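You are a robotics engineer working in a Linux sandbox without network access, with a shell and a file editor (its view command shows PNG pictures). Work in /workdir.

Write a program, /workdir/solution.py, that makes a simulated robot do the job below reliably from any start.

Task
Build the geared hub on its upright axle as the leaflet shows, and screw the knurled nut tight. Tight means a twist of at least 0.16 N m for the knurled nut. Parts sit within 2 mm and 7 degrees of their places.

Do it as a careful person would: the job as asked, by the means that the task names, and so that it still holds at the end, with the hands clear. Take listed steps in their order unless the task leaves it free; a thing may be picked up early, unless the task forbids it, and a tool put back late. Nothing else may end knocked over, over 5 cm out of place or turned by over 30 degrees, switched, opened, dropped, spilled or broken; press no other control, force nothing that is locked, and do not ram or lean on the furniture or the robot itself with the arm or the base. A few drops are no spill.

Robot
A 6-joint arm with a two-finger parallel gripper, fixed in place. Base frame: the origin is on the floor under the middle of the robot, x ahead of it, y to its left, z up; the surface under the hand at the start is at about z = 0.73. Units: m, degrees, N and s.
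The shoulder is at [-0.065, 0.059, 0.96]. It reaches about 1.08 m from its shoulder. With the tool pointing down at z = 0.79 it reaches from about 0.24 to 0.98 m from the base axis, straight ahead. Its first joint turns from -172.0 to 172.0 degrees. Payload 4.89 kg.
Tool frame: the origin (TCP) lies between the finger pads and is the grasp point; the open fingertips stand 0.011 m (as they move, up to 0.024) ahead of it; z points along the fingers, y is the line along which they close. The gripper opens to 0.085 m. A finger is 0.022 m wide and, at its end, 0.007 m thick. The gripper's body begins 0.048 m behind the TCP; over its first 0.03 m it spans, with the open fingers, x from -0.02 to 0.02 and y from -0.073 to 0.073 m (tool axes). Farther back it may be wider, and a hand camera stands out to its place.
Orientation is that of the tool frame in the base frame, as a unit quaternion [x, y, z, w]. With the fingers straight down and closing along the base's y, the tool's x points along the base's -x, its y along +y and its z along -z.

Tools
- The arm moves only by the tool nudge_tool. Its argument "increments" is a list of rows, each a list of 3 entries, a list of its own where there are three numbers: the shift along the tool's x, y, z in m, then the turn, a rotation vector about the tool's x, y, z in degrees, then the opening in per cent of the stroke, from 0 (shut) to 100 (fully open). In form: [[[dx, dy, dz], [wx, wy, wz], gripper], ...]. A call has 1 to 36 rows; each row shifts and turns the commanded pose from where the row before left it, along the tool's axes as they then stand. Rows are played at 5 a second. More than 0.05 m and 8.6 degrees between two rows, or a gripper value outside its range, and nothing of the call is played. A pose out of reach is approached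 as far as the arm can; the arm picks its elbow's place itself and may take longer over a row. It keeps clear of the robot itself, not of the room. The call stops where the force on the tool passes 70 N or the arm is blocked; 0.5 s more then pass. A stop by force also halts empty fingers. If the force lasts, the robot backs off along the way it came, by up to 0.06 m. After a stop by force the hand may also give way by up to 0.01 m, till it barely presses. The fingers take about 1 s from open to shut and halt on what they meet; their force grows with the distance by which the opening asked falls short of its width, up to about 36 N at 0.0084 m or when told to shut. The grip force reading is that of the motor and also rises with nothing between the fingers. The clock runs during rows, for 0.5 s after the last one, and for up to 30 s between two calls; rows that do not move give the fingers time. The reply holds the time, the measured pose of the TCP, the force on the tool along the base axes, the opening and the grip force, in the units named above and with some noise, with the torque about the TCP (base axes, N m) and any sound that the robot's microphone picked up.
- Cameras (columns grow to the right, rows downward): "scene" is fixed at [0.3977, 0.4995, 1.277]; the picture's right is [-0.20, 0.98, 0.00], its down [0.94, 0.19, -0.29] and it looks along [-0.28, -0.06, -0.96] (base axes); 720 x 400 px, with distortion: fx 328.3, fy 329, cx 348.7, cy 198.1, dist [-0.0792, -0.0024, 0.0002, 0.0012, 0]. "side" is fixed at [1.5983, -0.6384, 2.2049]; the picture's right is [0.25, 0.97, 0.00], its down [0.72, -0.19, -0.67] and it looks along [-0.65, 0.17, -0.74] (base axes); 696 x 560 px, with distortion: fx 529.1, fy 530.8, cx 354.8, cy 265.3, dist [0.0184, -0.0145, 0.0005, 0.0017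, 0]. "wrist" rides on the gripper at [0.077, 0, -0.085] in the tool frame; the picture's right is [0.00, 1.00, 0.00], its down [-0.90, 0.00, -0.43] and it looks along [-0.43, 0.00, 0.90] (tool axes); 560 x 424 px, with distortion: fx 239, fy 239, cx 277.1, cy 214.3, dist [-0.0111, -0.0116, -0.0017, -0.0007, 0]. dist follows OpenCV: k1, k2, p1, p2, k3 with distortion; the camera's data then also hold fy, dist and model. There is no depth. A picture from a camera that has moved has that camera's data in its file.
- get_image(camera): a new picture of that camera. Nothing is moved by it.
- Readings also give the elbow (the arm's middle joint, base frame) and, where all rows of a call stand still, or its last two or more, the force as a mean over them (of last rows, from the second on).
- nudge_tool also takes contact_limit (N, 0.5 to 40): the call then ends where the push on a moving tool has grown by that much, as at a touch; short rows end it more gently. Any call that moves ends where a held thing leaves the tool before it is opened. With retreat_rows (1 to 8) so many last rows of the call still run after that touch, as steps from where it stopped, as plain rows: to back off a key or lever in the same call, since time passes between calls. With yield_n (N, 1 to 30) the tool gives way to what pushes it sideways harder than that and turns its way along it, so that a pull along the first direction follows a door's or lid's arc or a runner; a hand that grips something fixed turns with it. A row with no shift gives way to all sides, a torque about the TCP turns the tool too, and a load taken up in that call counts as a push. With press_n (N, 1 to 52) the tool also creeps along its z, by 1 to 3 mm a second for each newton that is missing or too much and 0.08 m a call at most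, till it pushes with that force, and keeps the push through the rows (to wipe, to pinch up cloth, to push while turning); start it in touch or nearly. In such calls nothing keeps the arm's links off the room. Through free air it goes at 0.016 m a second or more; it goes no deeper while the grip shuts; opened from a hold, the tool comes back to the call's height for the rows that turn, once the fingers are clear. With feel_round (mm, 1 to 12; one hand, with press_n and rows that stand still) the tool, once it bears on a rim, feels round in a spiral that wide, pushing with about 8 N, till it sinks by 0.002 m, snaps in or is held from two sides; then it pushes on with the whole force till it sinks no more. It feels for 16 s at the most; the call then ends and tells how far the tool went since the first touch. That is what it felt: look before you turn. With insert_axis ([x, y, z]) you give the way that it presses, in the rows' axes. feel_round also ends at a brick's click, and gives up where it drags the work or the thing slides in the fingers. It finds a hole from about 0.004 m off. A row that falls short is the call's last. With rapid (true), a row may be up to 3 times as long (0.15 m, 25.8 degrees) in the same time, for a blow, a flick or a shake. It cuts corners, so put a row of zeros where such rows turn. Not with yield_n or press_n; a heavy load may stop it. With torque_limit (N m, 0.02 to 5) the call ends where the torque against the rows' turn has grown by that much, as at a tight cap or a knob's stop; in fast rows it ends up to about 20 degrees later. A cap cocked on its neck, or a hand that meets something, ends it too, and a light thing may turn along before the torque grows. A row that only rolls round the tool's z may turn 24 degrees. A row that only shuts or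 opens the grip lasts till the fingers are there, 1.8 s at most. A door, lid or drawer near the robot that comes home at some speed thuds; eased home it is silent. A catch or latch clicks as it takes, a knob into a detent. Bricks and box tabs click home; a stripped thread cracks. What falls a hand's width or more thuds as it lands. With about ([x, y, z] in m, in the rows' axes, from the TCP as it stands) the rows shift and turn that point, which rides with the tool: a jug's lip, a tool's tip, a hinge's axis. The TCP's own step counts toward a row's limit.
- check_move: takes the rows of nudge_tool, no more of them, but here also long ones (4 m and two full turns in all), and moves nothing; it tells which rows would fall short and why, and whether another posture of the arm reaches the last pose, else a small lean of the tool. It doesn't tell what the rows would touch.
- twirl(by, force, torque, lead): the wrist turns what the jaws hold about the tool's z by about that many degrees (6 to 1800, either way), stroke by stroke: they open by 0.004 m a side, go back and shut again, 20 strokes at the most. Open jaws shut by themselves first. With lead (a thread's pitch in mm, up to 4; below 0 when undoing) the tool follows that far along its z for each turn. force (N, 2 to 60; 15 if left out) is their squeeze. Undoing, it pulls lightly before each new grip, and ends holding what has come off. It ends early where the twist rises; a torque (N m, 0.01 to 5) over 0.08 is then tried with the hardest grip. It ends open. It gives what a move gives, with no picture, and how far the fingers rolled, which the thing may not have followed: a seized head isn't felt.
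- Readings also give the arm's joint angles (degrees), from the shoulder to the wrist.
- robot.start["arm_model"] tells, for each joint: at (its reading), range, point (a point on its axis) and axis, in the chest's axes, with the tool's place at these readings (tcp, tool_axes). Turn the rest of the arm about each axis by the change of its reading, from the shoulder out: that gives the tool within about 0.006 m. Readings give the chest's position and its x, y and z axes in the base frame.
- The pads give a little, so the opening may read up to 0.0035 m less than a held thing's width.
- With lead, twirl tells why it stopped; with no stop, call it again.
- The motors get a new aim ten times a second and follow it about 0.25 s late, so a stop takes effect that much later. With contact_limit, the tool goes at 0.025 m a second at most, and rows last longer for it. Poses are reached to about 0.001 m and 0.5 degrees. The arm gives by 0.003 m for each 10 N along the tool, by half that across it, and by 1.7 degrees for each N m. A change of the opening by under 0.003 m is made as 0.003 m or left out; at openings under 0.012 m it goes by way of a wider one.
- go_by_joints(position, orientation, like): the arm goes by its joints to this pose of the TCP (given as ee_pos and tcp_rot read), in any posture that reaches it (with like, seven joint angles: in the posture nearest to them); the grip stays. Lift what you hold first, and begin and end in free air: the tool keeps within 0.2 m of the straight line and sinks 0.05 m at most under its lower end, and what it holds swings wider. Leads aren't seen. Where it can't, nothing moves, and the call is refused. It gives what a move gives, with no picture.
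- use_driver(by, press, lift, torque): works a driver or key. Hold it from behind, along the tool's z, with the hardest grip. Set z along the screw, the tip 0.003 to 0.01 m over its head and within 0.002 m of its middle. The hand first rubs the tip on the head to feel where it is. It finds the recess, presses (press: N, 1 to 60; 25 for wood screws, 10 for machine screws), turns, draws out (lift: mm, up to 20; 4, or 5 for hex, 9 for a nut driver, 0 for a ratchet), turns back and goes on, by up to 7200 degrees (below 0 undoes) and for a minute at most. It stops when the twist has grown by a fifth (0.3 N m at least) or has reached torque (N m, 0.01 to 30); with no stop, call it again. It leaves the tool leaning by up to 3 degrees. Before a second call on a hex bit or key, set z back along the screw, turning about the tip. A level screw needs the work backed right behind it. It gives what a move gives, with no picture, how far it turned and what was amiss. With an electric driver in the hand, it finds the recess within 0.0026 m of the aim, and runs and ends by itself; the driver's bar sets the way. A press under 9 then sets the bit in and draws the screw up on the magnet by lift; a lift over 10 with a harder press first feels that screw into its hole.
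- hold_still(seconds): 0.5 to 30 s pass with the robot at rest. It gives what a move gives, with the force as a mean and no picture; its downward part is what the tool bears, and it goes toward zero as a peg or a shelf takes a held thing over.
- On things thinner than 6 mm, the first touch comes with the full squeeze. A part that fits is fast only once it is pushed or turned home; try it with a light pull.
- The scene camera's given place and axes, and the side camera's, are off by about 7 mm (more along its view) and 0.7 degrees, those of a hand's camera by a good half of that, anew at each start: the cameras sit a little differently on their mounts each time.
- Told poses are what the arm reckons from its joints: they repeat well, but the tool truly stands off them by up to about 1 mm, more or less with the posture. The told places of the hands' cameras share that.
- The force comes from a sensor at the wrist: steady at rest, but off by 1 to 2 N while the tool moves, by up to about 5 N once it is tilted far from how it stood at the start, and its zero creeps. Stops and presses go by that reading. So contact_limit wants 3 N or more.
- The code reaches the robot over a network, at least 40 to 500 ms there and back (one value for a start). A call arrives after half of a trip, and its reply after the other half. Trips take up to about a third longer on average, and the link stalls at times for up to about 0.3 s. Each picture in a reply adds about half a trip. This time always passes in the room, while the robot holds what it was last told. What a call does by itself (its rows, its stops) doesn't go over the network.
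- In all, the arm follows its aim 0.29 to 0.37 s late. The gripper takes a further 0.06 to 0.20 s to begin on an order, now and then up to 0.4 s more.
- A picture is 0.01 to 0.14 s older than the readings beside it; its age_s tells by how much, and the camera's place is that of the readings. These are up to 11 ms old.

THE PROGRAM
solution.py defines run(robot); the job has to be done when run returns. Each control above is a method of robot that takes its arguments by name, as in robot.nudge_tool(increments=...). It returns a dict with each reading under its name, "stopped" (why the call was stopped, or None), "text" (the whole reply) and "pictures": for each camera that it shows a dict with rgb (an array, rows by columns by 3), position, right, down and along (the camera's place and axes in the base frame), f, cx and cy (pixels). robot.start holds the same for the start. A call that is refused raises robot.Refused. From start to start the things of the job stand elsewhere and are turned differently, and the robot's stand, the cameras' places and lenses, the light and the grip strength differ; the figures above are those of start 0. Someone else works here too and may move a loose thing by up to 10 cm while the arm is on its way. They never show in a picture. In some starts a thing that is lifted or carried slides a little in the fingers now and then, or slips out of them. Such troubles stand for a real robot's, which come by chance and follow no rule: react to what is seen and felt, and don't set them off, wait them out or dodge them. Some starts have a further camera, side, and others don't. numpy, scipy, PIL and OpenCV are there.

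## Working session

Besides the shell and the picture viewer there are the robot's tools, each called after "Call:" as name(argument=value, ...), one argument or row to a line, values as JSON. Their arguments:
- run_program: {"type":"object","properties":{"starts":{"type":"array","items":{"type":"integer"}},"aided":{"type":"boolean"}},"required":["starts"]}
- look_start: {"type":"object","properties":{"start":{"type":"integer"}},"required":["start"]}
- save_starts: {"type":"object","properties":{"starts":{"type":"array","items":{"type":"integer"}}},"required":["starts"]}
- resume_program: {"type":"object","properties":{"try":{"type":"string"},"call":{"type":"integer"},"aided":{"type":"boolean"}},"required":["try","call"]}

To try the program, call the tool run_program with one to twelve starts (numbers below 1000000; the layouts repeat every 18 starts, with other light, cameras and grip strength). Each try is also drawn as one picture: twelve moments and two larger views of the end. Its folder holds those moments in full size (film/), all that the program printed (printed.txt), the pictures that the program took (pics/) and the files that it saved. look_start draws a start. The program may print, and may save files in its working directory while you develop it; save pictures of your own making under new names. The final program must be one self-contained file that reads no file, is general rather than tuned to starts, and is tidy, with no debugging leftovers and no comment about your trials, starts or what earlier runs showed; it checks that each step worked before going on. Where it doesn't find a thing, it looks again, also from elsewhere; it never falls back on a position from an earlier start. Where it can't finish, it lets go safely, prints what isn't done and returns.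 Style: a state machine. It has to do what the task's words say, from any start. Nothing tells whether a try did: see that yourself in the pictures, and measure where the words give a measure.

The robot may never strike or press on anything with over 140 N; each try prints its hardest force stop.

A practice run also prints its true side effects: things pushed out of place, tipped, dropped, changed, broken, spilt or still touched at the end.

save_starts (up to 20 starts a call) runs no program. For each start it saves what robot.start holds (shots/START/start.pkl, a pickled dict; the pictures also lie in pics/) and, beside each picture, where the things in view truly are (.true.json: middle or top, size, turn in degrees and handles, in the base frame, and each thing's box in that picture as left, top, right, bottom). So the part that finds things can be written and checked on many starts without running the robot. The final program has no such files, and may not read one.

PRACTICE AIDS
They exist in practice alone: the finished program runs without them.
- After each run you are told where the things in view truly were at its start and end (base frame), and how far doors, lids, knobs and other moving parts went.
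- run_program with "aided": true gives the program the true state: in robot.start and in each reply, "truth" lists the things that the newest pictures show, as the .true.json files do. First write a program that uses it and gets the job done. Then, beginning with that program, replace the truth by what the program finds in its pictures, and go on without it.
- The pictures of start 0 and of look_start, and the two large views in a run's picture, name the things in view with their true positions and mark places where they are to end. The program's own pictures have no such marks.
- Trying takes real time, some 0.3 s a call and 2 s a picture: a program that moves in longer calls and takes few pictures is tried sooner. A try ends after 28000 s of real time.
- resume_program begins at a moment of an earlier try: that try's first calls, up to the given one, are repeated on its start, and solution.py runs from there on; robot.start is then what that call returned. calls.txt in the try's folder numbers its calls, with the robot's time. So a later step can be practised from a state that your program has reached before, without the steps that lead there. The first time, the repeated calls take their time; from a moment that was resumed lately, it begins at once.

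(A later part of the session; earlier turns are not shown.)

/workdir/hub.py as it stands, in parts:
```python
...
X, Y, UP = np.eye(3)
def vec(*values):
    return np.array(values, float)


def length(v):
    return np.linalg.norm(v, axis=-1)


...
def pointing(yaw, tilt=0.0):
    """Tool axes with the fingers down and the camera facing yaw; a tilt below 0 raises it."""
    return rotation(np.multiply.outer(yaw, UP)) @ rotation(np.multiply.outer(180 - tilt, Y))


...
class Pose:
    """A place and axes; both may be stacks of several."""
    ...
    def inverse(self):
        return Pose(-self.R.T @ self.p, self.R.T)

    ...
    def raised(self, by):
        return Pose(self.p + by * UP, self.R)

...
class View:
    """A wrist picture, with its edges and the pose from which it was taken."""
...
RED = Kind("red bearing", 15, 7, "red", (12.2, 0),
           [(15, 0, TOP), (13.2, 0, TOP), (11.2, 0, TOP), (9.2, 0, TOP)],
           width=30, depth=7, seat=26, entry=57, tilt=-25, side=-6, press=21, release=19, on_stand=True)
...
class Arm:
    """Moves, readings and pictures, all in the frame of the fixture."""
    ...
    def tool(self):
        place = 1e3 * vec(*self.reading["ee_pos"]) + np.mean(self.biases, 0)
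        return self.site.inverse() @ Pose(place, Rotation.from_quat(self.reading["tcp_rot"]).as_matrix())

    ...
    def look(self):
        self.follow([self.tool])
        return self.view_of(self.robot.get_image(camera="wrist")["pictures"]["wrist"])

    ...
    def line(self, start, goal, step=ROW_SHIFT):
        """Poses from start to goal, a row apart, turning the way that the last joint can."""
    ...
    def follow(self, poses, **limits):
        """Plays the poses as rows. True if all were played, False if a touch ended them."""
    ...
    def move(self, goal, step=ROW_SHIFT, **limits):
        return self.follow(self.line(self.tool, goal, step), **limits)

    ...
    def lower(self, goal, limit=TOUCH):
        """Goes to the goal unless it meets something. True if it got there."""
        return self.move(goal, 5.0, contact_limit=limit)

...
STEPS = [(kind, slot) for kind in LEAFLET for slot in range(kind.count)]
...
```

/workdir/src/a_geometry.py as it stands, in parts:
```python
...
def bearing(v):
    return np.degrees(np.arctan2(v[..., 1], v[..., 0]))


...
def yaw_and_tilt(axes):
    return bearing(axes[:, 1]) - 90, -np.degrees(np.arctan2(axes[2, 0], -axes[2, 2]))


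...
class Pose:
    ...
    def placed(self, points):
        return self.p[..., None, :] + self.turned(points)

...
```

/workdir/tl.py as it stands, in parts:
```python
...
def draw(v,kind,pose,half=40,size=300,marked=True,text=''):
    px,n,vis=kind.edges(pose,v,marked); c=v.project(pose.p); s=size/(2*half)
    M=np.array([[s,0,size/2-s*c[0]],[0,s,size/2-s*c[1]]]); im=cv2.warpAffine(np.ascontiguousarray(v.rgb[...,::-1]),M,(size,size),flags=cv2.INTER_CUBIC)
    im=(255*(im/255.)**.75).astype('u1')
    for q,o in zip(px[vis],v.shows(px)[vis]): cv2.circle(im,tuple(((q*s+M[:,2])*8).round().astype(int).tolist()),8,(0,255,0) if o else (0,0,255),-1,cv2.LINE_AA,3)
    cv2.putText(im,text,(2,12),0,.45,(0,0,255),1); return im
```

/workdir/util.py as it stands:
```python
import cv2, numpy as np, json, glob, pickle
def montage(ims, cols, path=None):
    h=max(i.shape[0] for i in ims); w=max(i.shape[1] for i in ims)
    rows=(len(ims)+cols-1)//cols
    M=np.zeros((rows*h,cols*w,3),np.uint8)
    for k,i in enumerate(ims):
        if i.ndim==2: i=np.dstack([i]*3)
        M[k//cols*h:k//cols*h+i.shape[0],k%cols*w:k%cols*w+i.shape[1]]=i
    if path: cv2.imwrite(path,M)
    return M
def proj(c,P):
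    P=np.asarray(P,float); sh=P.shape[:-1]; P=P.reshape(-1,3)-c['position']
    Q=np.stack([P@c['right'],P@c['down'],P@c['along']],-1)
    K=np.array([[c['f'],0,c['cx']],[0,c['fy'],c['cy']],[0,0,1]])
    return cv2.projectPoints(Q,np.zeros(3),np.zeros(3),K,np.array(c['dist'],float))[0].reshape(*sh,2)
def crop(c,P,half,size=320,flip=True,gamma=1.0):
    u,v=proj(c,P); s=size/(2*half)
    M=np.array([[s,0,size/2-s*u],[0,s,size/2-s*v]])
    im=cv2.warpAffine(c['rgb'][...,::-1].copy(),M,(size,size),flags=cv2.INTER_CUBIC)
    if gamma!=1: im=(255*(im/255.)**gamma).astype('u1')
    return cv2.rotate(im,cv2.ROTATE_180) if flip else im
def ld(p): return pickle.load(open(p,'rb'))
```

```bash
cd /workdir; cut -c1-200 runs/018_start7/log.txt | awk '/LOCATE step 2/{c++} c<3'
```

```text
FIND_FIXTURE step 0 red bearing call 0
      #1 t1 r2 [177.01, 579.12, 1063.92] [-0.1, -0.1] w85.1 F [0.0, -0.4, 0.1] Mz 0.0 
  cpu 0.0
CALIBRATE step 0 red bearing call 1
      #2 t4 r12 [0.31, 0.7, 210.22] [-269.9, -0.1] w85.1 F [-0.9, -0.6, 0.1] Mz 0.01 
      #3 t6 r1 [0.11, 0.6, 210.12] [-269.9, -0.1] w85.1 F [-1.0, -0.7, 0.1] Mz 0.01 
      view 1
  calib [-2.52, 4.06, 2.44] [-0.22, -0.71, 0.64] 0.93
      #5 t8 r7 [-0.56, -0.35, 150.26] [-224.8, -19.6] w85.1 F [-0.7, -0.9, -0.1] Mz 0.07 
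      #6 t9 r1 [-0.36, -0.55, 150.26] [-225.0, -19.6] w85.1 F [-0.8, -1.2, -0.1] Mz 0.09 
      view 2
      #8 t12 r7 [0.62, 0.35, 99.54] [-180.2, -0.2] w85.1 F [-0.0, 0.1, 0.2] Mz 0.01 
      #9 t13 r1 [0.02, 0.05, 99.84] [-180.3, -0.3] w85.1 F [-0.0, 0.2, -0.2] Mz 0.0 
      view 3
      #11 t17 r12 [0.4, 0.36, 105.12] [-269.8, 25.0] w85.1 F [1.2, -0.1, -0.2] Mz 0.1 
      #12 t18 r1 [0.5, 0.26, 104.82] [-269.7, 25.0] w85.1 F [1.2, -0.1, -0.2] Mz 0.09 
      view 4
      #14 t22 r12 [-0.03, 0.11, 99.1] [-0.1, -0.2] w85.1 F [0.0, -0.4, 0.1] Mz 0.01 
      #15 t23 r1 [-0.03, 0.01, 99.2] [0.0, -0.2] w85.1 F [-0.2, -0.5, -0.1] Mz 0.0 
      view 5
      #17 t25 r8 [0.0, -0.22, 100.15] [-60.2, -0.1] w85.1 F [-0.8, -0.1, 0.7] Mz 0.0 
      #18 t26 r1 [0.0, -0.22, 100.25] [-60.1, -0.1] w85.1 F [-0.9, -0.0, 0.6] Mz 0.0 
      view 6
      #20 t30 r9 [-0.27, 0.14, 149.73] [-0.0, -24.8] w85.1 F [-0.9, 0.3, 0.7] Mz -0.03 
      #21 t31 r1 [-0.18, 0.24, 149.73] [-0.0, -24.8] w85.1 F [-0.6, 0.4, 0.5] Mz -0.02 
      view 7
  calib [-0.19, -2.29, -2.42] [0.02, -1.44, 2.04] 0.93
  site [253.99, 659.9, 742.03] 0.1 mount [0.79, -0.19, 3.34]
  cpu 1.0
SURVEY step 0 red bearing call 22
      #23 t34 r7 [53.09, -165.45, 159.06] [-0.3, -24.8] w85.1 F [-1.0, 0.4, 1.1] Mz -0.01 
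      #24 t35 r1 [52.99, -165.35, 159.06] [-0.2, -24.8] w85.1 F [-0.7, 0.3, 1.1] Mz -0.02 
      view 8
      #26 t37 r6 [-106.08, -165.33, 159.34] [-0.2, -25.4] w85.1 F [-0.4, 0.0, 1.2] Mz -0.04 
      #27 t39 r1 [-105.78, -165.23, 159.34] [-0.2, -25.5] w85.1 F [-0.4, 0.0, 1.2] Mz -0.04 
      view 9
      #29 t41 r6 [-261.31, -164.94, 158.45] [0.3, -24.6] w85.1 F [0.1, 0.7, 1.3] Mz 0.02 
      #30 t42 r1 [-261.11, -165.04, 158.45] [0.3, -24.7] w85.1 F [-0.2, 0.9, 1.4] Mz 0.01 
      view 10
      #32 t45 r8 [-261.44, 39.74, 158.56] [0.0, -24.8] w85.1 F [-0.8, -0.2, 0.9] Mz -0.04 
      #33 t46 r1 [-261.34, 39.64, 158.66] [-0.1, -24.8] w85.1 F [-0.7, -0.1, 0.6] Mz -0.03 
      view 11
      #35 t48 r6 [-105.95, 40.02, 157.74] [-0.1, -25.3] w85.1 F [-1.4, 0.6, 1.2] Mz 0.0 
      #36 t50 r1 [-106.25, 40.12, 157.84] [-0.1, -25.3] w85.1 F [-1.0, 0.8, 1.2] Mz 0.01 
      view 12
      #38 t52 r6 [54.15, 40.08, 158.94] [-0.1, -25.3] w85.1 F [-0.8, 0.2, 0.8] Mz -0.02 
      #39 t53 r1 [53.75, 40.18, 159.14] [-0.1, -25.3] w85.1 F [-0.8, 0.4, 1.0] Mz -0.01 
      view 13
      #41 t59 r24 [-53.4, -165.0, 158.55] [-180.0, -25.1] w85.1 F [0.2, -0.9, -1.5] Mz 0.09 
      #42 t60 r1 [-53.4, -164.9, 158.55] [-180.0, -25.1] w85.1 F [0.5, -0.8, -1.5] Mz 0.09 
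      view 14
      #44 t63 r6 [106.48, -165.22, 159.56] [-180.0, -25.1] w85.1 F [-0.2, -0.7, -1.6] Mz 0.08 
      #45 t64 r1 [106.18, -165.12, 159.56] [-180.0, -25.1] w85.1 F [-0.0, -0.8, -1.8] Mz 0.08 
      view 15
      #47 t66 r6 [261.6, -164.52, 158.65] [-180.0, -25.1] w85.1 F [-0.8, -0.8, -1.7] Mz 0.08 
      #48 t68 r1 [261.4, -164.42, 158.65] [-180.0, -25.1] w85.1 F [-0.7, -0.9, -1.5] Mz 0.08 
      view 16
      #50 t70 r8 [261.28, 40.38, 158.65] [-180.0, -25.1] w85.1 F [0.2, -0.7, -1.1] Mz 0.08 
      #51 t71 r1 [260.98, 40.18, 158.85] [-180.0, -25.1] w85.1 F [0.1, -0.8, -1.2] Mz 0.09 
      view 17
      #53 t74 r6 [105.88, 39.69, 158.15] [-180.0, -25.2] w85.1 F [0.6, -0.4, -1.1] Mz 0.05 
      #54 t75 r1 [105.98, 39.69, 158.15] [-180.0, -25.1] w85.1 F [0.7, -0.4, -1.0] Mz 0.06 
      view 18
      #56 t77 r6 [-53.91, 40.41, 158.65] [-180.0, -25.2] w85.1 F [0.3, -1.1, -1.5] Mz 0.1 
      #57 t78 r1 [-53.61, 40.41, 158.65] [-180.0, -25.1] w85.1 F [0.4, -1.0, -1.3] Mz 0.1 
      view 19
  loose hub shell [-339.58, -14.39, 27.5] lean 0.0 spin 0.0 score 0.83
  loose red bearing [-130.2, -114.77, 11.5] lean 0.0 spin 0.0 score 0.79
  loose blue bearing [176.79, -38.37, 4.0] lean 0.0 spin 0.0 score 0.88
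  loose planet cage [-223.28, -78.22, 7.0] lean 0.0 spin 0.0 score 0.90
  loose gear ring [15.06, -149.41, 12.0] lean 0.0 spin 0.0 score 0.76
  loose cage plate [-130.04, -24.91, 11.5] lean 0.0 spin 0.0 score 0.89
  loose dust cover [199.8, 29.1, 11.0] lean 0.0 spin 0.0 score 0.83
  loose knurled nut [203.72, -165.07, 5.0] lean 0.0 spin 0.0 score 0.88
  loose axle sleeve [354.18, 51.37, 4.5] lean 0.0 spin 0.0 score 0.84
  loose cross clutch [-130.62, 70.11, 11.5] lean 0.0 spin 0.0 score 0.70
  loose planet gear [115.92, 113.83, 5.0] lean 0.0 spin 0.0 score 0.78
  loose planet gear [140.97, 70.8, 5.0] lean 0.0 spin 0.0 score 0.73
  loose planet gear [86.38, -157.21, 5.0] lean 0.0 spin 0.0 score 0.73
  loose planet gear [327.22, -106.6, 5.0] lean 0.0 spin 0.0 score 0.66
  loose planet pin [-346.67, -177.89, -9.55] lean 90.0 spin 90.1 score 0.69
  loose planet pin [-363.74, -177.97, -9.55] lean 90.0 spin -89.8 score 0.66
  loose planet pin [-280.45, -178.1, -9.55] lean 90.0 spin -88.5 score 0.64
  loose planet pin [-332.11, -178.18, -9.55] lean 90.0 spin 89.3 score 0.64
  cpu 28.8
LOCATE step 0 red bearing call 58
      #59 t109 r9 [-130.32, -114.57, 69.44] [-230.1, -0.0] w85.1 F [-0.3, -0.2, 0.3] Mz 0.01 
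      #60 t110 r1 [-130.32, -114.57, 69.44] [-230.0, -0.0] w85.1 F [-0.3, 0.0, 0.1] Mz 0.01 
      view 20
      #62 t114 r12 [-130.51, -114.88, 70.64] [50.0, -0.0] w85.1 F [-0.3, 0.0, 0.2] Mz 0.0 
      #63 t115 r1 [-130.51, -114.88, 70.64] [50.1, -0.0] w85.1 F [-0.2, -0.1, 0.3] Mz 0.0 
      view 21
  located red bearing [-130.12, -114.71, 11.48] lean 0.1 spin 0.1 score 0.83 TRUE [-129.1, -114.7, 11.0] tilt 0 yaw -0
  cpu 0.3
GRASP step 0 red bearing call 64
      #65 t118 r7 [-129.69, -110.08, 61.93] [-269.9, -24.7] w85.1 F [-1.2, -0.5, 0.0] Mz 0.06 
      #66 t120 r2 [-129.79, -109.88, 62.13] [89.9, -24.8] w42.2 F [-1.3, -0.4, -0.1] Mz 0.06 
      #67 t121 r1 [-129.79, -109.88, 62.13] [89.9, -24.8] w42.2 F [-1.3, -0.5, 0.0] Mz 0.07 
      view 22
  climb [0.14, 1.14, 0.07] turn [0.0, 0.0, 0.0] score 0.80 at [-130.12, -114.71, 11.48] TRUE [-129.1, -114.7, 11.0] tilt 0 yaw -0
      #69 t123 r5 conta=5.0 [-130.49, -110.5, 38.53] [90.0, -24.7] w42.2 F [-1.7, 0.3, 0.8] Mz 0.09 
      #70 t124 r1 conta=5.0 [-129.59, -110.1, 36.23] [-270.0, -25.1] w42.2 F [-1.6, 0.3, 0.1] Mz 0.09 
      #71 t125 r1 conta=5.0 [-130.59, -110.8, 34.03] [-269.4, -25.2] w42.2 F [-1.5, -0.2, 0.2] Mz 0.09 
      #72 t126 r1 conta=5.0 [-129.99, -109.5, 31.23] [89.9, -24.9] w42.2 F [-2.1, -0.3, 0.5] Mz 0.1 
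      #73 t128 r2 [-130.09, -109.4, 31.33] [89.9, -24.9] w30.0 F [-2.1, -0.3, 0.6] Mz 0.1 
      #74 t130 r3 [-129.99, -109.3, 55.93] [90.0, -25.2] w30.0 F [-0.6, -0.1, -1.0] Mz 0.0 
  held [-3.54, 0.0, 20.23] level tilt -24.9
  cpu 0.1
CARRY step 0 red bearing call 74
      #75 t133 r9 [0.36, 3.82, 148.63] [89.9, -24.7] w30.0 F [-1.4, -0.7, -0.1] Mz 0.07 
      #76 t134 r1 [0.46, 4.02, 148.83] [89.9, -24.7] w30.0 F [-1.4, -0.7, 0.1] Mz 0.06 
      view 23
  climb [-0.9, 0.27, -1.0] turn [-0.0, -8.9, -0.0] score 0.75 at [0.35, -1.26, 129.1] TRUE [2.0, -0.9, 129.0] tilt 0 yaw -0
  refine [-0.01, 0.11, 0.0] turn [0.01, 3.47, -0.03] match 0.52
  cpu 0.1
INSERT step 0 red bearing call 77
      #78 t137 r12 conta=5.0 [-0.04, 5.82, 89.43] [89.9, -24.7] w30.0 F [-1.3, -0.1, 0.3] Mz 0.08 
      #79 t138 r1 conta=5.0 [-0.04, 5.92, 87.93] [89.9, -24.9] w30.0 F [-1.3, -0.3, 0.5] Mz 0.07 
      #80 t140 r1 conta=5.0 [0.46, 4.72, 84.63] [89.9, -24.7] w30.0 F [-1.3, -0.1, 0.5] Mz 0.08 
      #81 t141 r1 conta=5.0 [-0.04, 5.72, 82.13] [89.9, -24.7] w30.0 F [-1.4, 0.0, 0.2] Mz 0.07 
      #82 t143 r4 conta=5.0 [-0.34, 5.02, 68.03] [89.9, -25.1] w30.0 F [-1.9, -1.0, 0.7] Mz 0.11 stopped in row 4: TOUCH
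      #83 t144 r2 [-0.34, 5.12, 68.03] [89.9, -25.1] w41.4 F [-1.8, -0.4, 0.5] Mz 0.1 
  cpu 0.0
PRESS step 0 red bearing call 83
      #84 t146 r2 [0.05, -0.28, 95.73] [89.9, -25.3] w41.4 F [-2.2, 0.0, 0.1] Mz 0.1 
      #85 t147 r2 [0.05, -0.18, 95.83] [89.9, -25.3] w20.9 F [-2.1, -0.1, 0.1] Mz 0.1 
      #86 t149 r8 conta=5.0 [0.25, 0.12, 77.73] [-270.0, -25.0] w20.9 F [-1.8, -0.1, 0.8] Mz 0.11 stopped in row 6: TOUCH
      #87 t154 r20 press=25 [0.56, 1.22, 73.23] [89.9, -24.7] w21.3 F [-1.9, -3.1, 23.8] Mz 0.07 
      #88 t156 r3 conta=5.0 [0.45, 0.02, 75.33] [-270.0, -24.9] w20.9 F [-1.5, 0.3, -0.5] Mz 0.07 
      #89 t157 r4 conta=5.0 [0.45, 0.32, 73.73] [89.9, -25.0] w20.9 F [-1.5, 0.6, 0.6] Mz 0.09 stopped in row 3: TOUCH
      #90 t162 r20 press=38 [0.65, 0.72, 58.63] [-270.0, -25.0] w21.3 F [-1.2, -5.0, 25.5] Mz 0.07 
      #91 t163 r4 conta=5.0 [0.55, 0.72, 58.93] [90.0, -25.0] w20.9 F [-1.9, 0.5, 1.5] Mz 0.08 stopped in row 3: TOUCH
      #92 t164 r1 conta=5.0 [0.55, 0.72, 58.93] [-270.0, -24.8] w20.9 F [0.2, 0.3, 5.0] Mz 0.07 
      #93 t165 r1 [-0.45, -0.08, 71.93] [-270.0, -24.9] w20.9 F [-1.9, 0.0, -0.2] Mz 0.07 
  cpu 0.1
VERIFY step 0 red bearing call 93
      #94 t167 r3 [-0.35, 0.02, 147.13] [-270.0, -24.9] w20.9 F [-2.0, 0.0, -0.1] Mz 0.08 
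      #95 t169 r2 [-0.25, 0.12, 146.93] [-270.0, -25.0] w85.1 F [-2.0, 0.0, -0.2] Mz 0.08 
      #96 t171 r7 [-0.35, -0.08, 88.33] [-230.1, -0.1] w85.1 F [-0.1, 0.0, 0.0] Mz 0.02 
      #97 t172 r1 [-0.45, -0.18, 88.23] [-230.1, -0.1] w85.1 F [-0.2, -0.3, -0.2] Mz 0.03 
      view 24
      #99 t176 r11 [-0.33, -0.07, 88.12] [50.1, 0.1] w85.1 F [-0.6, -0.2, 0.0] Mz 0.01 
      #100 t177 r1 [-0.43, -0.07, 88.12] [50.2, 0.1] w85.1 F [-0.5, -0.1, 0.0] Mz 0.01 
      view 25
  over red bearing [0.33, 0.08, 28.68] lean 5.9 spin -0.1 score 0.61 off [0.33, 0.08, -0.82] TRUE [1.0, 0.1, 30.0] tilt 0 yaw -0
  cpu 0.3
LOCATE step 1 planet cage call 101
      #102 t180 r10 [-223.84, -77.96, 69.92] [49.7, -0.2] w85.1 F [-0.3, 0.2, -0.1] Mz 0.02 
      #103 t182 r1 [-223.74, -77.96, 69.92] [49.7, -0.2] w85.1 F [-0.4, 0.3, 0.0] Mz 0.02 
      view 26
      #105 t185 r12 [-223.63, -78.06, 68.12] [-229.6, -0.1] w85.1 F [-0.6, 0.4, -0.7] Mz 0.01 
      #106 t186 r1 [-223.63, -78.06, 68.12] [-229.6, -0.1] w85.1 F [-0.7, 0.5, -0.7] Mz 0.01 
      view 27
  located planet cage [-222.9, -78.58, 6.75] lean 0.0 spin -44.1 score 0.86 TRUE [-222.1, -78.6, 7.0] tilt 0 yaw 136
  cpu 0.3
GRASP step 1 planet cage call 107
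      #108 t189 r7 [-222.82, -73.96, 59.92] [-269.4, -25.0] w85.1 F [-2.2, -0.3, 0.1] Mz 0.12 
      #109 t191 r2 [-222.82, -73.96, 59.92] [-269.4, -25.0] w57.4 F [-2.1, -0.2, 0.1] Mz 0.12 
      #110 t192 r1 [-222.82, -73.96, 59.82] [-269.4, -25.0] w57.4 F [-2.0, -0.2, 0.1] Mz 0.11 
      view 28
  climb [0.61, 0.11, 0.28] turn [0.0, 0.0, 0.0] score 0.79 at [-222.9, -78.58, 6.75] TRUE [-222.1, -78.6, 7.0] tilt 0 yaw 136
      #112 t194 r5 conta=5.0 [-222.52, -75.17, 36.63] [-269.4, -25.0] w57.4 F [-1.1, 0.1, -0.1] Mz 0.06 
      #113 t195 r1 conta=5.0 [-222.52, -75.27, 33.53] [-268.9, -24.8] w57.4 F [-1.9, -0.2, 0.5] Mz 0.12 
      #114 t196 r1 conta=5.0 [-223.72, -74.67, 31.53] [-269.4, -25.0] w57.4 F [-1.6, -0.3, 0.0] Mz 0.09 
      #115 t198 r1 conta=5.0 [-222.42, -74.87, 29.63] [-268.9, -25.0] w57.4 F [-2.0, -0.6, 0.2] Mz 0.12 
      #116 t200 r2 [-222.62, -74.77, 30.03] [-268.9, -25.0] w44.5 F [-1.9, -0.2, -0.2] Mz 0.13 
      #117 t201 r3 [-223.22, -74.47, 55.13] [-268.9, -25.0] w44.5 F [-1.5, -0.3, -2.1] Mz 0.06 
  held [-6.39, 0.0, 22.71] level tilt -24.9
  cpu 0.2
CARRY step 1 planet cage call 117
      #118 t205 r11 [2.98, 1.82, 155.93] [45.2, -24.7] w44.5 F [-1.4, 0.6, -1.0] Mz 0.06 
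      #119 t206 r1 [3.08, 2.02, 155.63] [45.2, -24.7] w44.5 F [-1.7, 0.2, -1.1] Mz 0.04 
      view 29
  climb [-2.41, 0.15, 1.53] turn [-0.0, -4.32, -0.0] score 0.78 at [0.43, -0.76, 132.23] TRUE [2.0, -0.9, 132.0] tilt 0 yaw 90
  refine [-1.04, 0.01, 0.0] turn [0.24, -1.43, -0.51] match 0.56
  cpu 0.1
INSERT step 1 planet cage call 120
      #121 t209 r12 conta=5.0 [2.48, 2.71, 96.23] [45.2, -24.7] w44.5 F [-1.5, 0.5, -0.6] Mz 0.05 
      #122 t210 r1 conta=5.0 [2.58, 2.81, 93.23] [45.2, -25.2] w44.5 F [-1.8, 0.4, -0.3] Mz 0.07 
      #123 t212 r1 conta=5.0 [2.28, 2.72, 91.83] [45.2, -25.2] w44.5 F [-1.6, 0.4, -0.1] Mz 0.06 
      #124 t213 r1 conta=5.0 [2.58, 2.91, 89.23] [45.3, -24.9] w44.5 F [-1.7, 0.4, -0.3] Mz 0.07 
      #125 t215 r6 conta=5.0 [2.58, 2.91, 63.23] [45.7, -24.8] w44.5 F [-2.3, 0.4, 1.8] Mz 0.09 stopped in row 6: TOUCH
      #126 t217 r2 [2.58, 2.91, 63.33] [45.7, -24.8] w56.6 F [-2.2, 0.5, 1.5] Mz 0.09 
  cpu 0.0
VERIFY step 1 planet cage call 126
      #127 t218 r1 [2.58, 2.91, 63.23] [45.7, -24.8] w56.6 F [-2.1, 0.5, 1.4] Mz 0.09 
      #128 t220 r2 [2.58, 3.01, 63.23] [45.7, -24.8] w85.1 F [-2.2, 0.3, 1.4] Mz 0.08 
      #129 t222 r5 [-0.02, -0.48, 102.33] [50.0, 0.0] w85.1 F [-0.3, -0.6, -0.5] Mz 0.0 
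      #130 t223 r1 [-0.02, -0.58, 102.23] [50.0, 0.0] w85.1 F [-0.3, -0.7, -0.6] Mz 0.0 
      view 30
      #132 t226 r12 [0.18, 0.51, 102.23] [-230.4, 0.2] w85.1 F [-0.5, -0.1, -0.2] Mz 0.01 
      #133 t228 r1 [0.28, 0.41, 102.23] [-230.5, 0.2] w85.1 F [-0.7, -0.1, -0.2] Mz 0.0 
      view 31
  over planet cage [0.04, 0.47, 39.51] lean 0.6 spin 0.5 score 0.83 off [0.04, 0.47, -0.49] TRUE [1.0, 0.1, 40.0] tilt 0 yaw 91
  cpu 0.2
LOCATE step 2 planet pin call 134
      #135 t232 r16 [-345.76, -179.01, 55.63] [-230.0, -0.2] w85.1 F [-0.3, -0.7, -0.1] Mz 0.02 
      #136 t233 r1 [-345.96, -179.01, 55.73] [-230.0, 0.0] w85.1 F [-0.3, -0.7, 0.1] Mz 0.02 
      view 32
      #138 t237 r12 [-346.26, -178.52, 57.52] [50.5, -0.2] w85.1 F [-0.4, 0.0, 0.0] Mz 0.0 
      #139 t238 r1 [-346.26, -178.52, 57.52] [50.5, -0.2] w85.1 F [-0.7, -0.1, 0.1] Mz 0.0 
      view 33
  located planet pin [-363.34, -174.89, -9.23] lean 86.4 spin 66.1 score 0.49 
  cpu 0.4
GRASP step 2 planet pin call 140
  cpu 0.1
LOCATE step 2 planet pin call 140
      #141 t240 r2 [-363.95, -177.6, 57.32] [50.0, 0.2] w85.1 F [0.2, -0.6, -0.4] Mz 0.01 
      #142 t241 r1 [-363.85, -177.5, 57.42] [50.0, 0.2] w85.1 F [0.4, -0.7, -0.4] Mz 0.01 
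      view 34
      #144 t245 r12 [-364.15, -177.61, 57.43] [-230.0, 0.2] w85.1 F [-0.4, 0.0, 0.1] Mz 0.0 
      #145 t246 r1 [-364.15, -177.61, 57.43] [-230.1, 0.2] w85.1 F [-0.4, -0.2, 0.0] Mz 0.0 
      view 35
  located planet pin [-379.6, -175.0, -9.17] lean 88.6 spin 70.6 score 0.47 
  cpu 0.4
GRASP step 2 planet pin call 146
  cpu 0.1
```

```bash
cd /workdir; cat > x_pos.py <<'E'

import pickle
def run(robot):
    arm=Arm(robot); rng=np.random.default_rng(1); out=[]
    arm.move(Pose(vec(255,640,960),pointing(90)))
    cmd=arm.tool
    def go(poses,tag,**kw):
        nonlocal cmd
        rows=[]
        for pose in poses:
            st=cmd.inverse()@pose; rows.append([(st.p/1e3).tolist(),Rotation.from_matrix(st.R).as_rotvec(degrees=True).tolist(),100.]); cmd=pose
        arm.reading=robot.nudge_tool(increments=rows,**kw); t=arm.tool
        out.append((tag,cmd.p,cmd.R,t.p,t.R,arm.reading['joint angles']))
    for k in range(12):
        yaw=rng.choice([0,90,180,-60]); tilt=(0,0,-25)[k%3]
        g=Pose(vec(255,660,900)+rng.uniform(-30,30,3),pointing(yaw,tilt))
        go(arm.line(cmd,g.raised(40)),'far')
        go(arm.line(cmd,g.raised(15),5),'low',contact_limit=5)
        kw=dict(contact_limit=5) if k%2 else {}
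        for z in (12.5,10,7.5,5):
            go([g.raised(z)],'step%d'%(k%2),**kw)
        d=rng.normal(size=3)*[.5,.5,0]
        for z in (2.5,0):
            go([Pose(g.p+d+z*UP,g.R)],'side%d'%(k%2),**kw)
        go([cmd],'still')
    pickle.dump(out,open('pos.pkl','wb'))
E
cat hub.py x_pos.py > solution.py
```

```text
(no output)
```

Call:
run_program(
  starts=[7],
  aided=true,
)

```text
start 7: the program ran to its end; ended at 158 s after 109 calls; force stops 0; side effects: none; picture: runs/019_start7/film.png
truly, at the start (base frame, m): red bearing middle [0.125, 0.545, 0.753], turned 0.0 degrees; planet cage middle [0.032, 0.581, 0.749], turned 136.0 degrees; planet gear middle [0.342, 0.503, 0.747], turned -17.0 degrees; planet gear middle [0.371, 0.774, 0.747], turned 17.0 degrees; planet gear middle [0.396, 0.731, 0.747], turned 127.0 degrees; planet gear middle [0.583, 0.554, 0.747], turned -68.0 degrees; cage plate middle [0.125, 0.635, 0.753], turned 0.0 degrees; gear ring middle [0.27, 0.511, 0.754], turned -151.0 degrees; cross clutch middle [0.125, 0.73, 0.753], turned 0.0 degrees; hub shell middle [-0.084, 0.645, 0.769], turned 146.0 degrees; blue bearing middle [0.432, 0.622, 0.746], turned -87.0 degrees; dust cover middle [0.455, 0.69, 0.753], turned 0.0 degrees; axle sleeve middle [0.61, 0.712, 0.746], turned -69.0 degrees; knurled nut middle [0.459, 0.495, 0.747], turned -6.0 degrees; hub axle middle [0.255, 0.66, 0.799], turned 0.0 degrees; hub gear parts board middle [0.255, 0.64, 0.741], turned 0.0 degrees
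truly, at the end (base frame, m): red bearing middle [0.125, 0.545, 0.753], turned 0.0 degrees; planet cage middle [0.032, 0.581, 0.749], turned 136.0 degrees; planet pin middle [0.38, 0.535, 0.754], turned 0.0 degrees; planet gear middle [0.342, 0.503, 0.747], turned -17.0 degrees; planet pin middle [0.43, 0.535, 0.754], turned 0.0 degrees; planet gear middle [0.371, 0.774, 0.747], turned 17.0 degrees; planet pin middle [0.48, 0.535, 0.754], turned 0.0 degrees; planet pin middle [0.53, 0.535, 0.754], turned 0.0 degrees; planet gear middle [0.583, 0.554, 0.747], turned -68.0 degrees; cage plate middle [0.125, 0.635, 0.753], turned 0.0 degrees; gear ring middle [0.27, 0.511, 0.754], turned -151.0 degrees; cross clutch middle [0.125, 0.73, 0.753], turned 0.0 degrees; hub shell middle [-0.084, 0.645, 0.769], turned 146.0 degrees; blue bearing middle [0.432, 0.622, 0.746], turned -87.0 degrees; dust cover middle [0.455, 0.69, 0.753], turned 0.0 degrees; axle sleeve middle [0.61, 0.712, 0.746], turned -69.0 degrees
```

```bash
cd /workdir; python - <<'E'
from tl import *
O=ld('runs/019_start7/pos.pkl')
for tag,cp,cR,p,R,j in O[:81]:
    if tag=='far': print(np.round(yaw_and_tilt(cR)))
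    print('%-6s'%tag,p-cp,Rotation.from_matrix(R@cR.T).as_rotvec(degrees=True),j)
E
```

```text
[90.  0.]
far    [ 0.28 -0.83 -0.5 ] [ 0.16 -0.    0.16] [59.2, 26.8, 0.0, 82.6, 109.6, 89.9, -31.0]
low    [ 0.08 -0.23  0.4 ] [ 0.24 -0.08  0.16] [59.3, 28.1, 0.0, 84.4, 112.7, 90.0, -30.9]
step0  [ 0.08 -0.13 -0.3 ] [ 0.24 -0.08  0.16] [59.3, 28.3, 0.0, 84.6, 113.1, 90.0, -30.9]
step0  [-0.02 -0.33  0.5 ] [ 0.24 -0.08  0.16] [59.3, 28.4, 0.0, 84.8, 113.4, 90.0, -30.9]
step0  [ 0.18 -0.03  0.4 ] [ 0.24 -0.08  0.16] [59.3, 28.5, 0.0, 85.0, 113.7, 90.0, -30.9]
step0  [ 0.08 -0.13  0.  ] [ 0.24 -0.08  0.16] [59.3, 28.7, 0.0, 85.2, 114.0, 90.0, -30.9]
side0  [-0.47 -0.35  0.4 ] [ 0.24 -0.08  0.16] [59.3, 28.8, 0.0, 85.3, 114.3, 90.0, -30.9]
side0  [-0.57 -0.35 -0.1 ] [ 0.24 -0.08  0.16] [59.3, 28.9, 0.0, 85.5, 114.7, 90.0, -30.9]
still  [-0.57 -0.25  0.  ] [ 0.24 -0.08  0.16] [59.3, 28.9, 0.0, 85.5, 114.7, 90.0, -30.9]
[-180.    0.]
far    [-0.34 -0.25 -0.63] [ 0.23 -0.    0.11] [62.7, 31.5, 0.0, 84.0, 115.7, 89.9, -117.4]
low    [-0.04 -0.35  0.17] [ 0.23 -0.    0.  ] [62.7, 33.0, 0.0, 85.5, 118.7, 89.9, -117.3]
step1  [ 0.06 -0.05 -0.33] [ 0.23 -0.    0.  ] [62.7, 33.2, 0.0, 85.7, 119.1, 89.9, -117.3]
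step1  [ 0.26 -0.05 -0.03] [ 0.23 -0.    0.  ] [62.7, 33.3, 0.0, 85.8, 119.4, 89.9, -117.3]
step1  [-0.04 -0.15 -0.13] [ 0.23 -0.    0.  ] [62.7, 33.5, 0.0, 86.0, 119.7, 89.9, -117.3]
step1  [ 0.16 -0.15 -0.33] [ 0.23 -0.    0.  ] [62.7, 33.7, 0.0, 86.1, 120.0, 89.9, -117.3]
side1  [ 0.04 -0.62  0.07] [ 0.23 -0.    0.  ] [62.7, 33.8, 0.0, 86.2, 120.2, 89.9, -117.3]
side1  [-0.06 -0.22 -0.43] [ 0.23 -0.    0.  ] [62.7, 34.0, 0.0, 86.4, 120.6, 89.9, -117.3]
still  [-0.06 -0.22 -0.43] [ 0.23 -0.    0.  ] [62.7, 34.0, 0.0, 86.4, 120.6, 89.9, -117.3]
[ 90. -25.]
far    [-0.28 -0.39  0.28] [ 0.35 -0.09  0.35] [66.5, 43.8, 0.0, 59.3, 80.3, 99.8, -21.8]
low    [-0.28 -0.59  0.38] [ 0.27 -0.01  0.33] [66.5, 44.8, 0.0, 61.3, 83.2, 99.7, -21.9]
step0  [-0.28 -0.49 -0.12] [ 0.27 -0.01  0.33] [66.5, 44.9, 0.0, 61.5, 83.6, 99.7, -21.9]
step0  [-0.08 -0.59  0.38] [ 0.27 -0.01  0.33] [66.5, 45.0, 0.0, 61.6, 83.8, 99.7, -21.9]
step0  [ 0.42 -0.59 -0.02] [ 0.27 -0.01  0.33] [66.4, 45.2, 0.0, 61.7, 84.1, 99.8, -21.9]
step0  [ 0.12 -0.59  0.28] [ 0.27 -0.01  0.33] [66.5, 45.3, 0.0, 61.9, 84.4, 99.8, -21.9]
side0  [ 0.26  0.11 -0.22] [ 0.27 -0.01  0.33] [66.5, 45.4, 0.0, 62.1, 84.7, 99.8, -21.9]
side0  [ 0.16  0.01 -0.22] [ 0.27 -0.01  0.33] [66.5, 45.6, 0.0, 62.3, 85.0, 99.8, -21.9]
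still  [ 0.16 -0.09 -0.22] [ 0.27 -0.01  0.33] [66.5, 45.6, 0.0, 62.3, 85.0, 99.8, -21.9]
[-60.   0.]
far    [-0.11 -0.4  -0.09] [ 0.55 -0.19  0.16] [60.5, 28.6, 0.0, 84.3, 113.4, 89.9, 120.3]
low    [-0.01 -0.2  -0.09] [ 0.55 -0.19  0.25] [60.5, 30.0, 0.0, 86.0, 116.6, 89.9, 120.2]
step1  [-0.01 -0.   -0.19] [ 0.55 -0.19  0.25] [60.5, 30.2, 0.0, 86.2, 116.9, 89.9, 120.2]
step1  [ 0.19 -0.2  -0.19] [ 0.55 -0.19  0.25] [60.5, 30.3, 0.0, 86.4, 117.3, 89.9, 120.2]
step1  [-0.01  0.1   0.01] [ 0.55 -0.19  0.25] [60.5, 30.5, 0.0, 86.5, 117.5, 89.9, 120.2]
step1  [ 0.09 -0.1  -0.49] [ 0.55 -0.19  0.25] [60.5, 30.6, 0.0, 86.7, 117.9, 89.9, 120.2]
side1  [-0.02  0.16  0.31] [ 0.55 -0.19  0.25] [60.4, 30.7, 0.0, 87.0, 118.2, 89.9, 120.1]
side1  [-0.12  0.26 -0.59] [ 0.55 -0.19  0.25] [60.4, 30.9, 0.0, 87.2, 118.6, 89.9, 120.1]
still  [-0.12  0.16 -0.09] [ 0.55 -0.19  0.25] [60.4, 30.8, 0.0, 87.2, 118.6, 89.9, 120.1]
[90.  0.]
far    [ 0.19 -0.22 -0.77] [ 0.32 -0.16  0.16] [62.4, 25.4, 0.0, 84.6, 110.4, 90.1, -27.7]
low    [-0.11 -0.12 -1.07] [ 0.32 -0.16  0.16] [62.4, 26.6, 0.0, 86.8, 113.7, 90.1, -27.7]
step0  [-0.11 -0.22 -0.47] [ 0.32 -0.16  0.16] [62.4, 26.7, 0.0, 86.9, 114.0, 90.1, -27.7]
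step0  [-0.01 -0.12 -0.97] [ 0.32 -0.16  0.16] [62.4, 26.9, 0.0, 87.1, 114.4, 90.1, -27.7]
step0  [ 0.09 -0.12 -0.67] [ 0.32 -0.16  0.16] [62.4, 27.0, 0.0, 87.3, 114.7, 90.1, -27.7]
step0  [ 0.09 -0.22 -1.17] [ 0.32 -0.16  0.16] [62.4, 27.2, 0.0, 87.5, 115.1, 90.1, -27.7]
side0  [-0.34 -0.37 -0.67] [ 0.32 -0.16  0.16] [62.5, 27.4, 0.0, 87.5, 115.3, 90.1, -27.6]
side0  [-0.34 -0.37 -1.17] [ 0.32 -0.16  0.16] [62.5, 27.6, 0.0, 87.8, 115.7, 90.1, -27.6]
still  [-0.34 -0.37 -1.27] [ 0.32 -0.16  0.16] [62.5, 27.6, 0.0, 87.8, 115.7, 90.1, -27.6]
[-180.  -25.]
far    [-0.29 -0.46 -0.92] [ 0.02 -0.07 -0.11] [69.2, 29.2, 0.0, 85.4, 124.0, 113.4, -112.6]
low    [-0.19 -0.16 -0.72] [ 0.05 -0.18 -0.22] [69.2, 30.7, 0.0, 87.1, 127.3, 113.4, -112.6]
step1  [-0.09  0.14 -0.42] [ 0.05 -0.18 -0.22] [69.2, 30.8, 0.0, 87.3, 127.6, 113.4, -112.6]
step1  [ 0.11  0.04 -0.82] [ 0.14 -0.18 -0.09] [69.2, 31.0, 0.0, 87.4, 128.0, 113.4, -112.6]
step1  [-0.09 -0.16 -0.42] [ 0.14 -0.18 -0.09] [69.2, 31.1, 0.0, 87.6, 128.3, 113.4, -112.6]
step1  [ 0.01  0.04 -0.82] [ 0.14 -0.18 -0.09] [69.2, 31.3, 0.0, 87.7, 128.6, 113.4, -112.6]
side1  [-0.22  0.3  -0.62] [ 0.16 -0.18 -0.2 ] [69.2, 31.5, 0.0, 87.9, 128.9, 113.4, -112.6]
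side1  [-0.42  0.1  -1.22] [ 0.16 -0.18 -0.2 ] [69.2, 31.7, 0.0, 88.0, 129.3, 113.4, -112.6]
still  [-0.42  0.1  -1.12] [ 0.16 -0.18 -0.2 ] [69.2, 31.7, 0.0, 88.0, 129.3, 113.4, -112.6]
[90.  0.]
far    [ 0.23 -0.33 -0.45] [ 0.16 -0.   -0.16] [62.3, 32.5, 0.0, 77.0, 109.7, 89.9, -27.5]
low    [ 0.03 -0.53 -0.55] [ 0.16 -0.   -0.16] [62.3, 33.7, 0.0, 78.9, 112.8, 89.9, -27.6]
step0  [ 0.13 -0.33 -0.55] [ 0.16 -0.   -0.16] [62.4, 33.8, 0.0, 79.1, 113.1, 89.9, -27.6]
step0  [ 0.13 -0.63 -0.75] [ 0.16 -0.   -0.16] [62.3, 34.0, 0.0, 79.3, 113.5, 89.9, -27.6]
step0  [ 0.13 -0.53 -0.35] [ 0.16 -0.   -0.16] [62.3, 34.1, 0.0, 79.5, 113.7, 89.9, -27.6]
step0  [-0.07  0.47 -0.65] [ 0.16 -0.    0.  ] [62.4, 34.3, 0.0, 79.5, 114.0, 89.9, -27.6]
side0  [ 0.36 -0.36 -0.55] [ 0.16 -0.   -0.16] [62.3, 34.4, 0.0, 79.9, 114.4, 89.9, -27.6]
side0  [ 0.16 -0.16 -0.95] [ 0.16 -0.   -0.16] [62.3, 34.5, 0.0, 80.0, 114.7, 89.9, -27.6]
still  [ 0.16 -0.06 -0.95] [ 0.16 -0.   -0.16] [62.3, 34.5, 0.0, 80.0, 114.7, 89.9, -27.6]
[0. 0.]
far    [-0.15  0.04 -0.65] [ 0.11 -0.34  0.11] [62.8, 32.8, 0.0, 80.7, 113.8, 90.2, 62.8]
low    [ 0.15 -0.26 -1.05] [ 0.11 -0.34  0.11] [62.8, 34.2, 0.0, 82.4, 116.9, 90.2, 62.6]
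step1  [ 0.05 -0.26 -0.65] [ 0.11 -0.34  0.11] [62.8, 34.4, 0.0, 82.6, 117.2, 90.2, 62.6]
step1  [ 0.25 -0.56 -1.15] [ 0.23 -0.34  0.11] [62.8, 34.5, 0.0, 82.8, 117.6, 90.2, 62.6]
step1  [ 0.05 -0.56 -0.45] [ 0.23 -0.34  0.11] [62.8, 34.7, 0.0, 82.9, 117.8, 90.2, 62.6]
step1  [ 0.05 -0.66 -0.75] [ 0.11 -0.34  0.11] [62.8, 34.8, 0.0, 83.0, 118.1, 90.2, 62.6]
side1  [ 0.46  0.3  -1.05] [ 0.11 -0.34  0.11] [62.8, 35.2, 0.0, 82.9, 118.3, 90.2, 62.6]
side1  [ 0.36 -0.2  -0.85] [ 0.11 -0.34  0.11] [62.8, 35.3, 0.0, 83.1, 118.7, 90.2, 62.6]
still  [ 0.36 -0.2  -0.75] [ 0.11 -0.34  0.11] [62.8, 35.3, 0.0, 83.1, 118.7, 90.2, 62.6]
[-60. -25.]
far    [-0.03 -0.26 -0.57] [ 0.25 -0.19 -0.08] [51.7, 25.1, 0.0, 100.5, 135.7, 66.9, 113.8]
low    [-0.03 -0.06 -1.07] [ 0.11 -0.26  0.08] [51.7, 27.2, 0.0, 101.7, 139.0, 66.9, 113.7]
step0  [-0.13 -0.06 -0.57] [ 0.26 -0.22  0.07] [51.7, 27.4, 0.0, 101.8, 139.3, 66.9, 113.7]
step0  [-0.13 -0.26 -0.97] [ 0.11 -0.26  0.08] [51.7, 27.7, 0.0, 102.0, 139.7, 66.9, 113.7]
step0  [-0.13 -0.16 -0.67] [ 0.11 -0.26  0.08] [51.7, 27.8, 0.0, 102.1, 139.9, 66.9, 113.7]
step0  [-0.03 -0.16 -0.97] [ 0.11 -0.26  0.08] [51.7, 28.1, 0.0, 102.2, 140.3, 66.9, 113.7]
side0  [ 0.4  -0.61 -0.77] [ 0.11 -0.26  0.08] [51.7, 28.3, 0.0, 102.3, 140.6, 66.9, 113.7]
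side0  [ 0.4  -0.71 -1.27] [ 0.17 -0.17  0.1 ] [51.7, 28.6, 0.0, 102.4, 141.0, 66.9, 113.7]
still  [ 0.4  -0.71 -1.27] [ 0.11 -0.26  0.08] [51.7, 28.6, 0.0, 102.4, 141.0, 66.9, 113.7]
```

```bash
cd /workdir; cat > x_pos.py <<'E'

import pickle
def run(robot):
    arm=Arm(robot); rng=np.random.default_rng(1); out=[]
    for _ in range(5): arm.look()
    arm.move(Pose(vec(255,640,960),pointing(90)))
    def shift(vs):
        t=arm.tool; ps=np.cumsum(vs,0)
        arm.follow([Pose(t.p+p,t.R) for p in ps],contact_limit=5)
    for k in range(36):
        yaw=rng.choice([45,90,135]); gain=(0.5,0.75,1.0)[k%3]
        g=Pose(vec(255,660,900)+rng.uniform(-30,30,3),pointing(yaw,0))
        arm.move(g.raised(40)); arm.lower(g.raised(16)); E=[(arm.tool.p-g.p)]
        for i in range(4):
            off=(g.p-arm.tool.p)*[1,1,0]
            shift([gain*off*(length(off)>.25)-1.5*UP,-1.5*UP]); E.append(arm.tool.p-g.p)
        for i in range(2):
            shift([-4*UP]); E.append(arm.tool.p-g.p)
        out.append((gain,E))
    pickle.dump(out,open('pos.pkl','wb'))
E
cat hub.py x_pos.py > solution.py
```

```text
(no output)
```

Call:
run_program(
  starts=[7],
  aided=true,
)

```text
start 7: the program ran to its end; ended at 423 s after 299 calls; force stops 0; side effects: none; picture: runs/020_start7/film.png
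truly, at the start (base frame, m): red bearing middle [0.125, 0.545, 0.753], turned 0.0 degrees; planet cage middle [0.032, 0.581, 0.749], turned 136.0 degrees; planet gear middle [0.342, 0.503, 0.747], turned -17.0 degrees; planet gear middle [0.371, 0.774, 0.747], turned 17.0 degrees; planet gear middle [0.396, 0.731, 0.747], turned 127.0 degrees; planet gear middle [0.583, 0.554, 0.747], turned -68.0 degrees; cage plate middle [0.125, 0.635, 0.753], turned 0.0 degrees; gear ring middle [0.27, 0.511, 0.754], turned -151.0 degrees; cross clutch middle [0.125, 0.73, 0.753], turned 0.0 degrees; hub shell middle [-0.084, 0.645, 0.769], turned 146.0 degrees; blue bearing middle [0.432, 0.622, 0.746], turned -87.0 degrees; dust cover middle [0.455, 0.69, 0.753], turned 0.0 degrees; axle sleeve middle [0.61, 0.712, 0.746], turned -69.0 degrees; knurled nut middle [0.459, 0.495, 0.747], turned -6.0 degrees; hub axle middle [0.255, 0.66, 0.799], turned 0.0 degrees; hub gear parts board middle [0.255, 0.64, 0.741], turned 0.0 degrees
truly, at the end (base frame, m): red bearing middle [0.125, 0.545, 0.753], turned 0.0 degrees; planet cage middle [0.032, 0.581, 0.749], turned 136.0 degrees; planet pin middle [0.38, 0.535, 0.754], turned 0.0 degrees; planet gear middle [0.342, 0.503, 0.747], turned -17.0 degrees; planet pin middle [0.43, 0.535, 0.754], turned 0.0 degrees; planet pin middle [0.48, 0.535, 0.754], turned 0.0 degrees; planet gear middle [0.396, 0.731, 0.747], turned 127.0 degrees; cage plate middle [0.125, 0.635, 0.753], turned 0.0 degrees; gear ring middle [0.27, 0.511, 0.754], turned -151.0 degrees; cross clutch middle [0.125, 0.73, 0.753], turned 0.0 degrees; hub shell middle [-0.084, 0.645, 0.769], turned 146.0 degrees; blue bearing middle [0.432, 0.622, 0.746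], turned -87.0 degrees; dust cover middle [0.455, 0.69, 0.753], turned 0.0 degrees; axle sleeve middle [0.61, 0.712, 0.746], turned -69.0 degrees; knurled nut middle [0.459, 0.495, 0.747], turned -6.0 degrees; hub axle middle [0.255, 0.66, 0.799], turned 0.0 degrees
```

```bash
cd /workdir; python - <<'E'
from tl import *
O=ld('runs/020_start7/pos.pkl')
for gain in (.5,.75,1.):
    E=np.array([e for g,e in O if g==gain]); d=length(E[...,:2])
    print(gain,'rms',np.sqrt((d**2).mean(0)),'max',d.max(0))
    print(d)
E
```

```text
0.5 rms [0.44 0.49 0.29 0.33 0.33 0.34 0.31] max [0.7  0.98 0.49 0.62 0.67 0.48 0.69]
[[0.32 0.18 0.24 0.41 0.17 0.24 0.27]
 [0.5  0.8  0.28 0.17 0.17 0.3  0.11]
 [0.7  0.23 0.12 0.11 0.03 0.12 0.08]
 [0.18 0.33 0.3  0.31 0.24 0.48 0.44]
 [0.49 0.29 0.49 0.17 0.29 0.47 0.17]
 [0.57 0.98 0.16 0.3  0.08 0.07 0.29]
 [0.42 0.51 0.42 0.35 0.22 0.24 0.06]
 [0.41 0.18 0.31 0.37 0.31 0.26 0.23]
 [0.65 0.59 0.16 0.1  0.3  0.23 0.23]
 [0.28 0.42 0.23 0.28 0.49 0.42 0.33]
 [0.18 0.06 0.28 0.62 0.67 0.48 0.17]
 [0.2  0.37 0.27 0.42 0.42 0.47 0.69]]
0.75 rms [0.47 0.44 0.39 0.35 0.49 0.35 0.4 ] max [0.88 0.72 0.68 0.69 1.14 0.83 0.99]
[[0.25 0.23 0.32 0.34 1.14 0.83 0.99]
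 [0.32 0.4  0.28 0.33 0.5  0.23 0.31]
 [0.32 0.35 0.56 0.4  0.62 0.62 0.31]
 [0.33 0.72 0.38 0.54 0.47 0.33 0.16]
 [0.5  0.64 0.58 0.23 0.27 0.08 0.27]
 [0.22 0.13 0.07 0.03 0.12 0.25 0.13]
 [0.79 0.45 0.07 0.09 0.19 0.22 0.09]
 [0.88 0.16 0.22 0.19 0.12 0.22 0.43]
 [0.42 0.53 0.68 0.28 0.08 0.12 0.22]
 [0.52 0.61 0.07 0.12 0.23 0.07 0.34]
 [0.13 0.15 0.32 0.69 0.65 0.21 0.21]
 [0.4  0.36 0.46 0.3  0.26 0.17 0.49]]
1.0 rms [0.38 0.39 0.38 0.44 0.5  0.58 0.53] max [0.62 0.64 0.61 0.76 0.83 0.99 0.86]
[[0.41 0.63 0.59 0.56 0.74 0.72 0.65]
 [0.43 0.22 0.09 0.12 0.12 0.12 0.16]
 [0.11 0.28 0.48 0.51 0.6  0.6  0.56]
 [0.16 0.29 0.21 0.16 0.16 0.49 0.16]
 [0.22 0.45 0.61 0.51 0.5  0.5  0.41]
 [0.31 0.3  0.2  0.3  0.3  0.53 0.56]
 [0.25 0.26 0.29 0.43 0.69 0.69 0.66]
 [0.62 0.64 0.32 0.32 0.44 0.27 0.32]
 [0.39 0.49 0.34 0.39 0.19 0.42 0.11]
 [0.43 0.27 0.32 0.47 0.32 0.39 0.33]
 [0.56 0.27 0.47 0.76 0.52 0.74 0.81]
 [0.37 0.23 0.16 0.31 0.83 0.99 0.86]]
```

```bash
cd /workdir; cat >> tl.py <<'E'
def rv(run,n):
    d=ld(f'runs/{run}/v{n:03d}.pkl'); pic=dict(d['pic']); pic['rgb']=cv2.imdecode(pic['rgb'],1)[...,::-1].copy()
    v=View(pic,Pose(*d['tool']),Pose(*d['mount']),d['opening']); v.rgb=pic['rgb']; v.d=d; v.site=Pose(*d['site'])
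    v.held=None if d['held'] is None else Pose(*d['held']); v.state=d['state']; v.step=d['step']
    v.truth=[(t['name'],v.site.inverse().placed(1e3*vec(*t['centre'])[None])[0],t['tilt'],t['yaw']-bearing(v.site.R[:,0])) for t in d['truth'] or []]
    return v
def index(run):
    out=[]
    for f in sorted(glob.glob(f'runs/{run}/v*.pkl')):
        d=ld(f); out.append((int(f[-7:-4]),d['state'],d['step']))
    return out
E
python - <<'E'
from tl import *
ims=[]
for run in('018_start7','018_start13'):
  for n,st,step in index(run):
    if st=='CARRY':
        v=rv(run,n); k=STEPS[step][0]; ims.append(draw(v,k,v.tool@v.held,90,600,text=f'{run} {n}'))
for run in('018_start7','018_start13'):
    v=rv(run,24); ims.append(draw(v,RED,Pose(vec(0,0,29.5)),50,600))
montage(ims,3,'t.png')
E
grep -E "climb|refine|over|held|site" runs/018_start13/log.txt | head -20
```

```text
  site [506.17, 356.97, 742.05] -44.9 mount [0.8, 0.66, -2.59]
  loose dust cover [199.75, 28.95, 11.0] lean 0.0 spin 0.0 score 0.80
  climb [-0.25, 0.54, -0.12] turn [0.0, 0.0, 0.0] score 0.77 at [-130.25, -114.46, 11.62] TRUE [-131.3, -115.0, 10.9] tilt 0 yaw -0
  held [-4.77, 0.0, 20.39] level tilt -25.2
  climb [-1.91, -0.55, 2.95] turn [-0.0, 3.02, -0.0] score 0.74 at [-0.14, 0.63, 127.59] TRUE [-0.8, 0.6, 127.9] tilt 0 yaw -0
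  refine [-0.1, -0.2, 0.0] turn [0.01, 2.91, -0.02] match 0.48
  over red bearing [0.4, -0.35, 29.12] lean 7.4 spin 0.1 score 0.60 off [0.4, -0.35, -0.38] TRUE [-0.1, -0.1, 29.9] tilt 0 yaw -0
  climb [-0.57, -0.5, -0.27] turn [0.0, 0.0, 0.0] score 0.80 at [-200.64, 40.61, 6.6] TRUE [-201.6, 40.7, 6.9] tilt 0 yaw -1
  held [-6.3, 0.0, 21.74] level tilt -24.8
  climb [-1.49, -0.5, 1.43] turn [-0.0, -3.18, -0.0] score 0.67 at [-0.24, -0.04, 131.93] TRUE [-0.9, -0.8, 131.9] tilt 0 yaw -0
  refine [-0.49, -0.41, 0.0] turn [-0.11, -0.66, 0.24] match 0.58
  over planet cage [0.22, -0.2, 39.86] lean 0.6 spin -0.1 score 0.79 off [0.22, -0.2, -0.14] TRUE [-0.9, -0.8, 39.9] tilt 0 yaw -0
```

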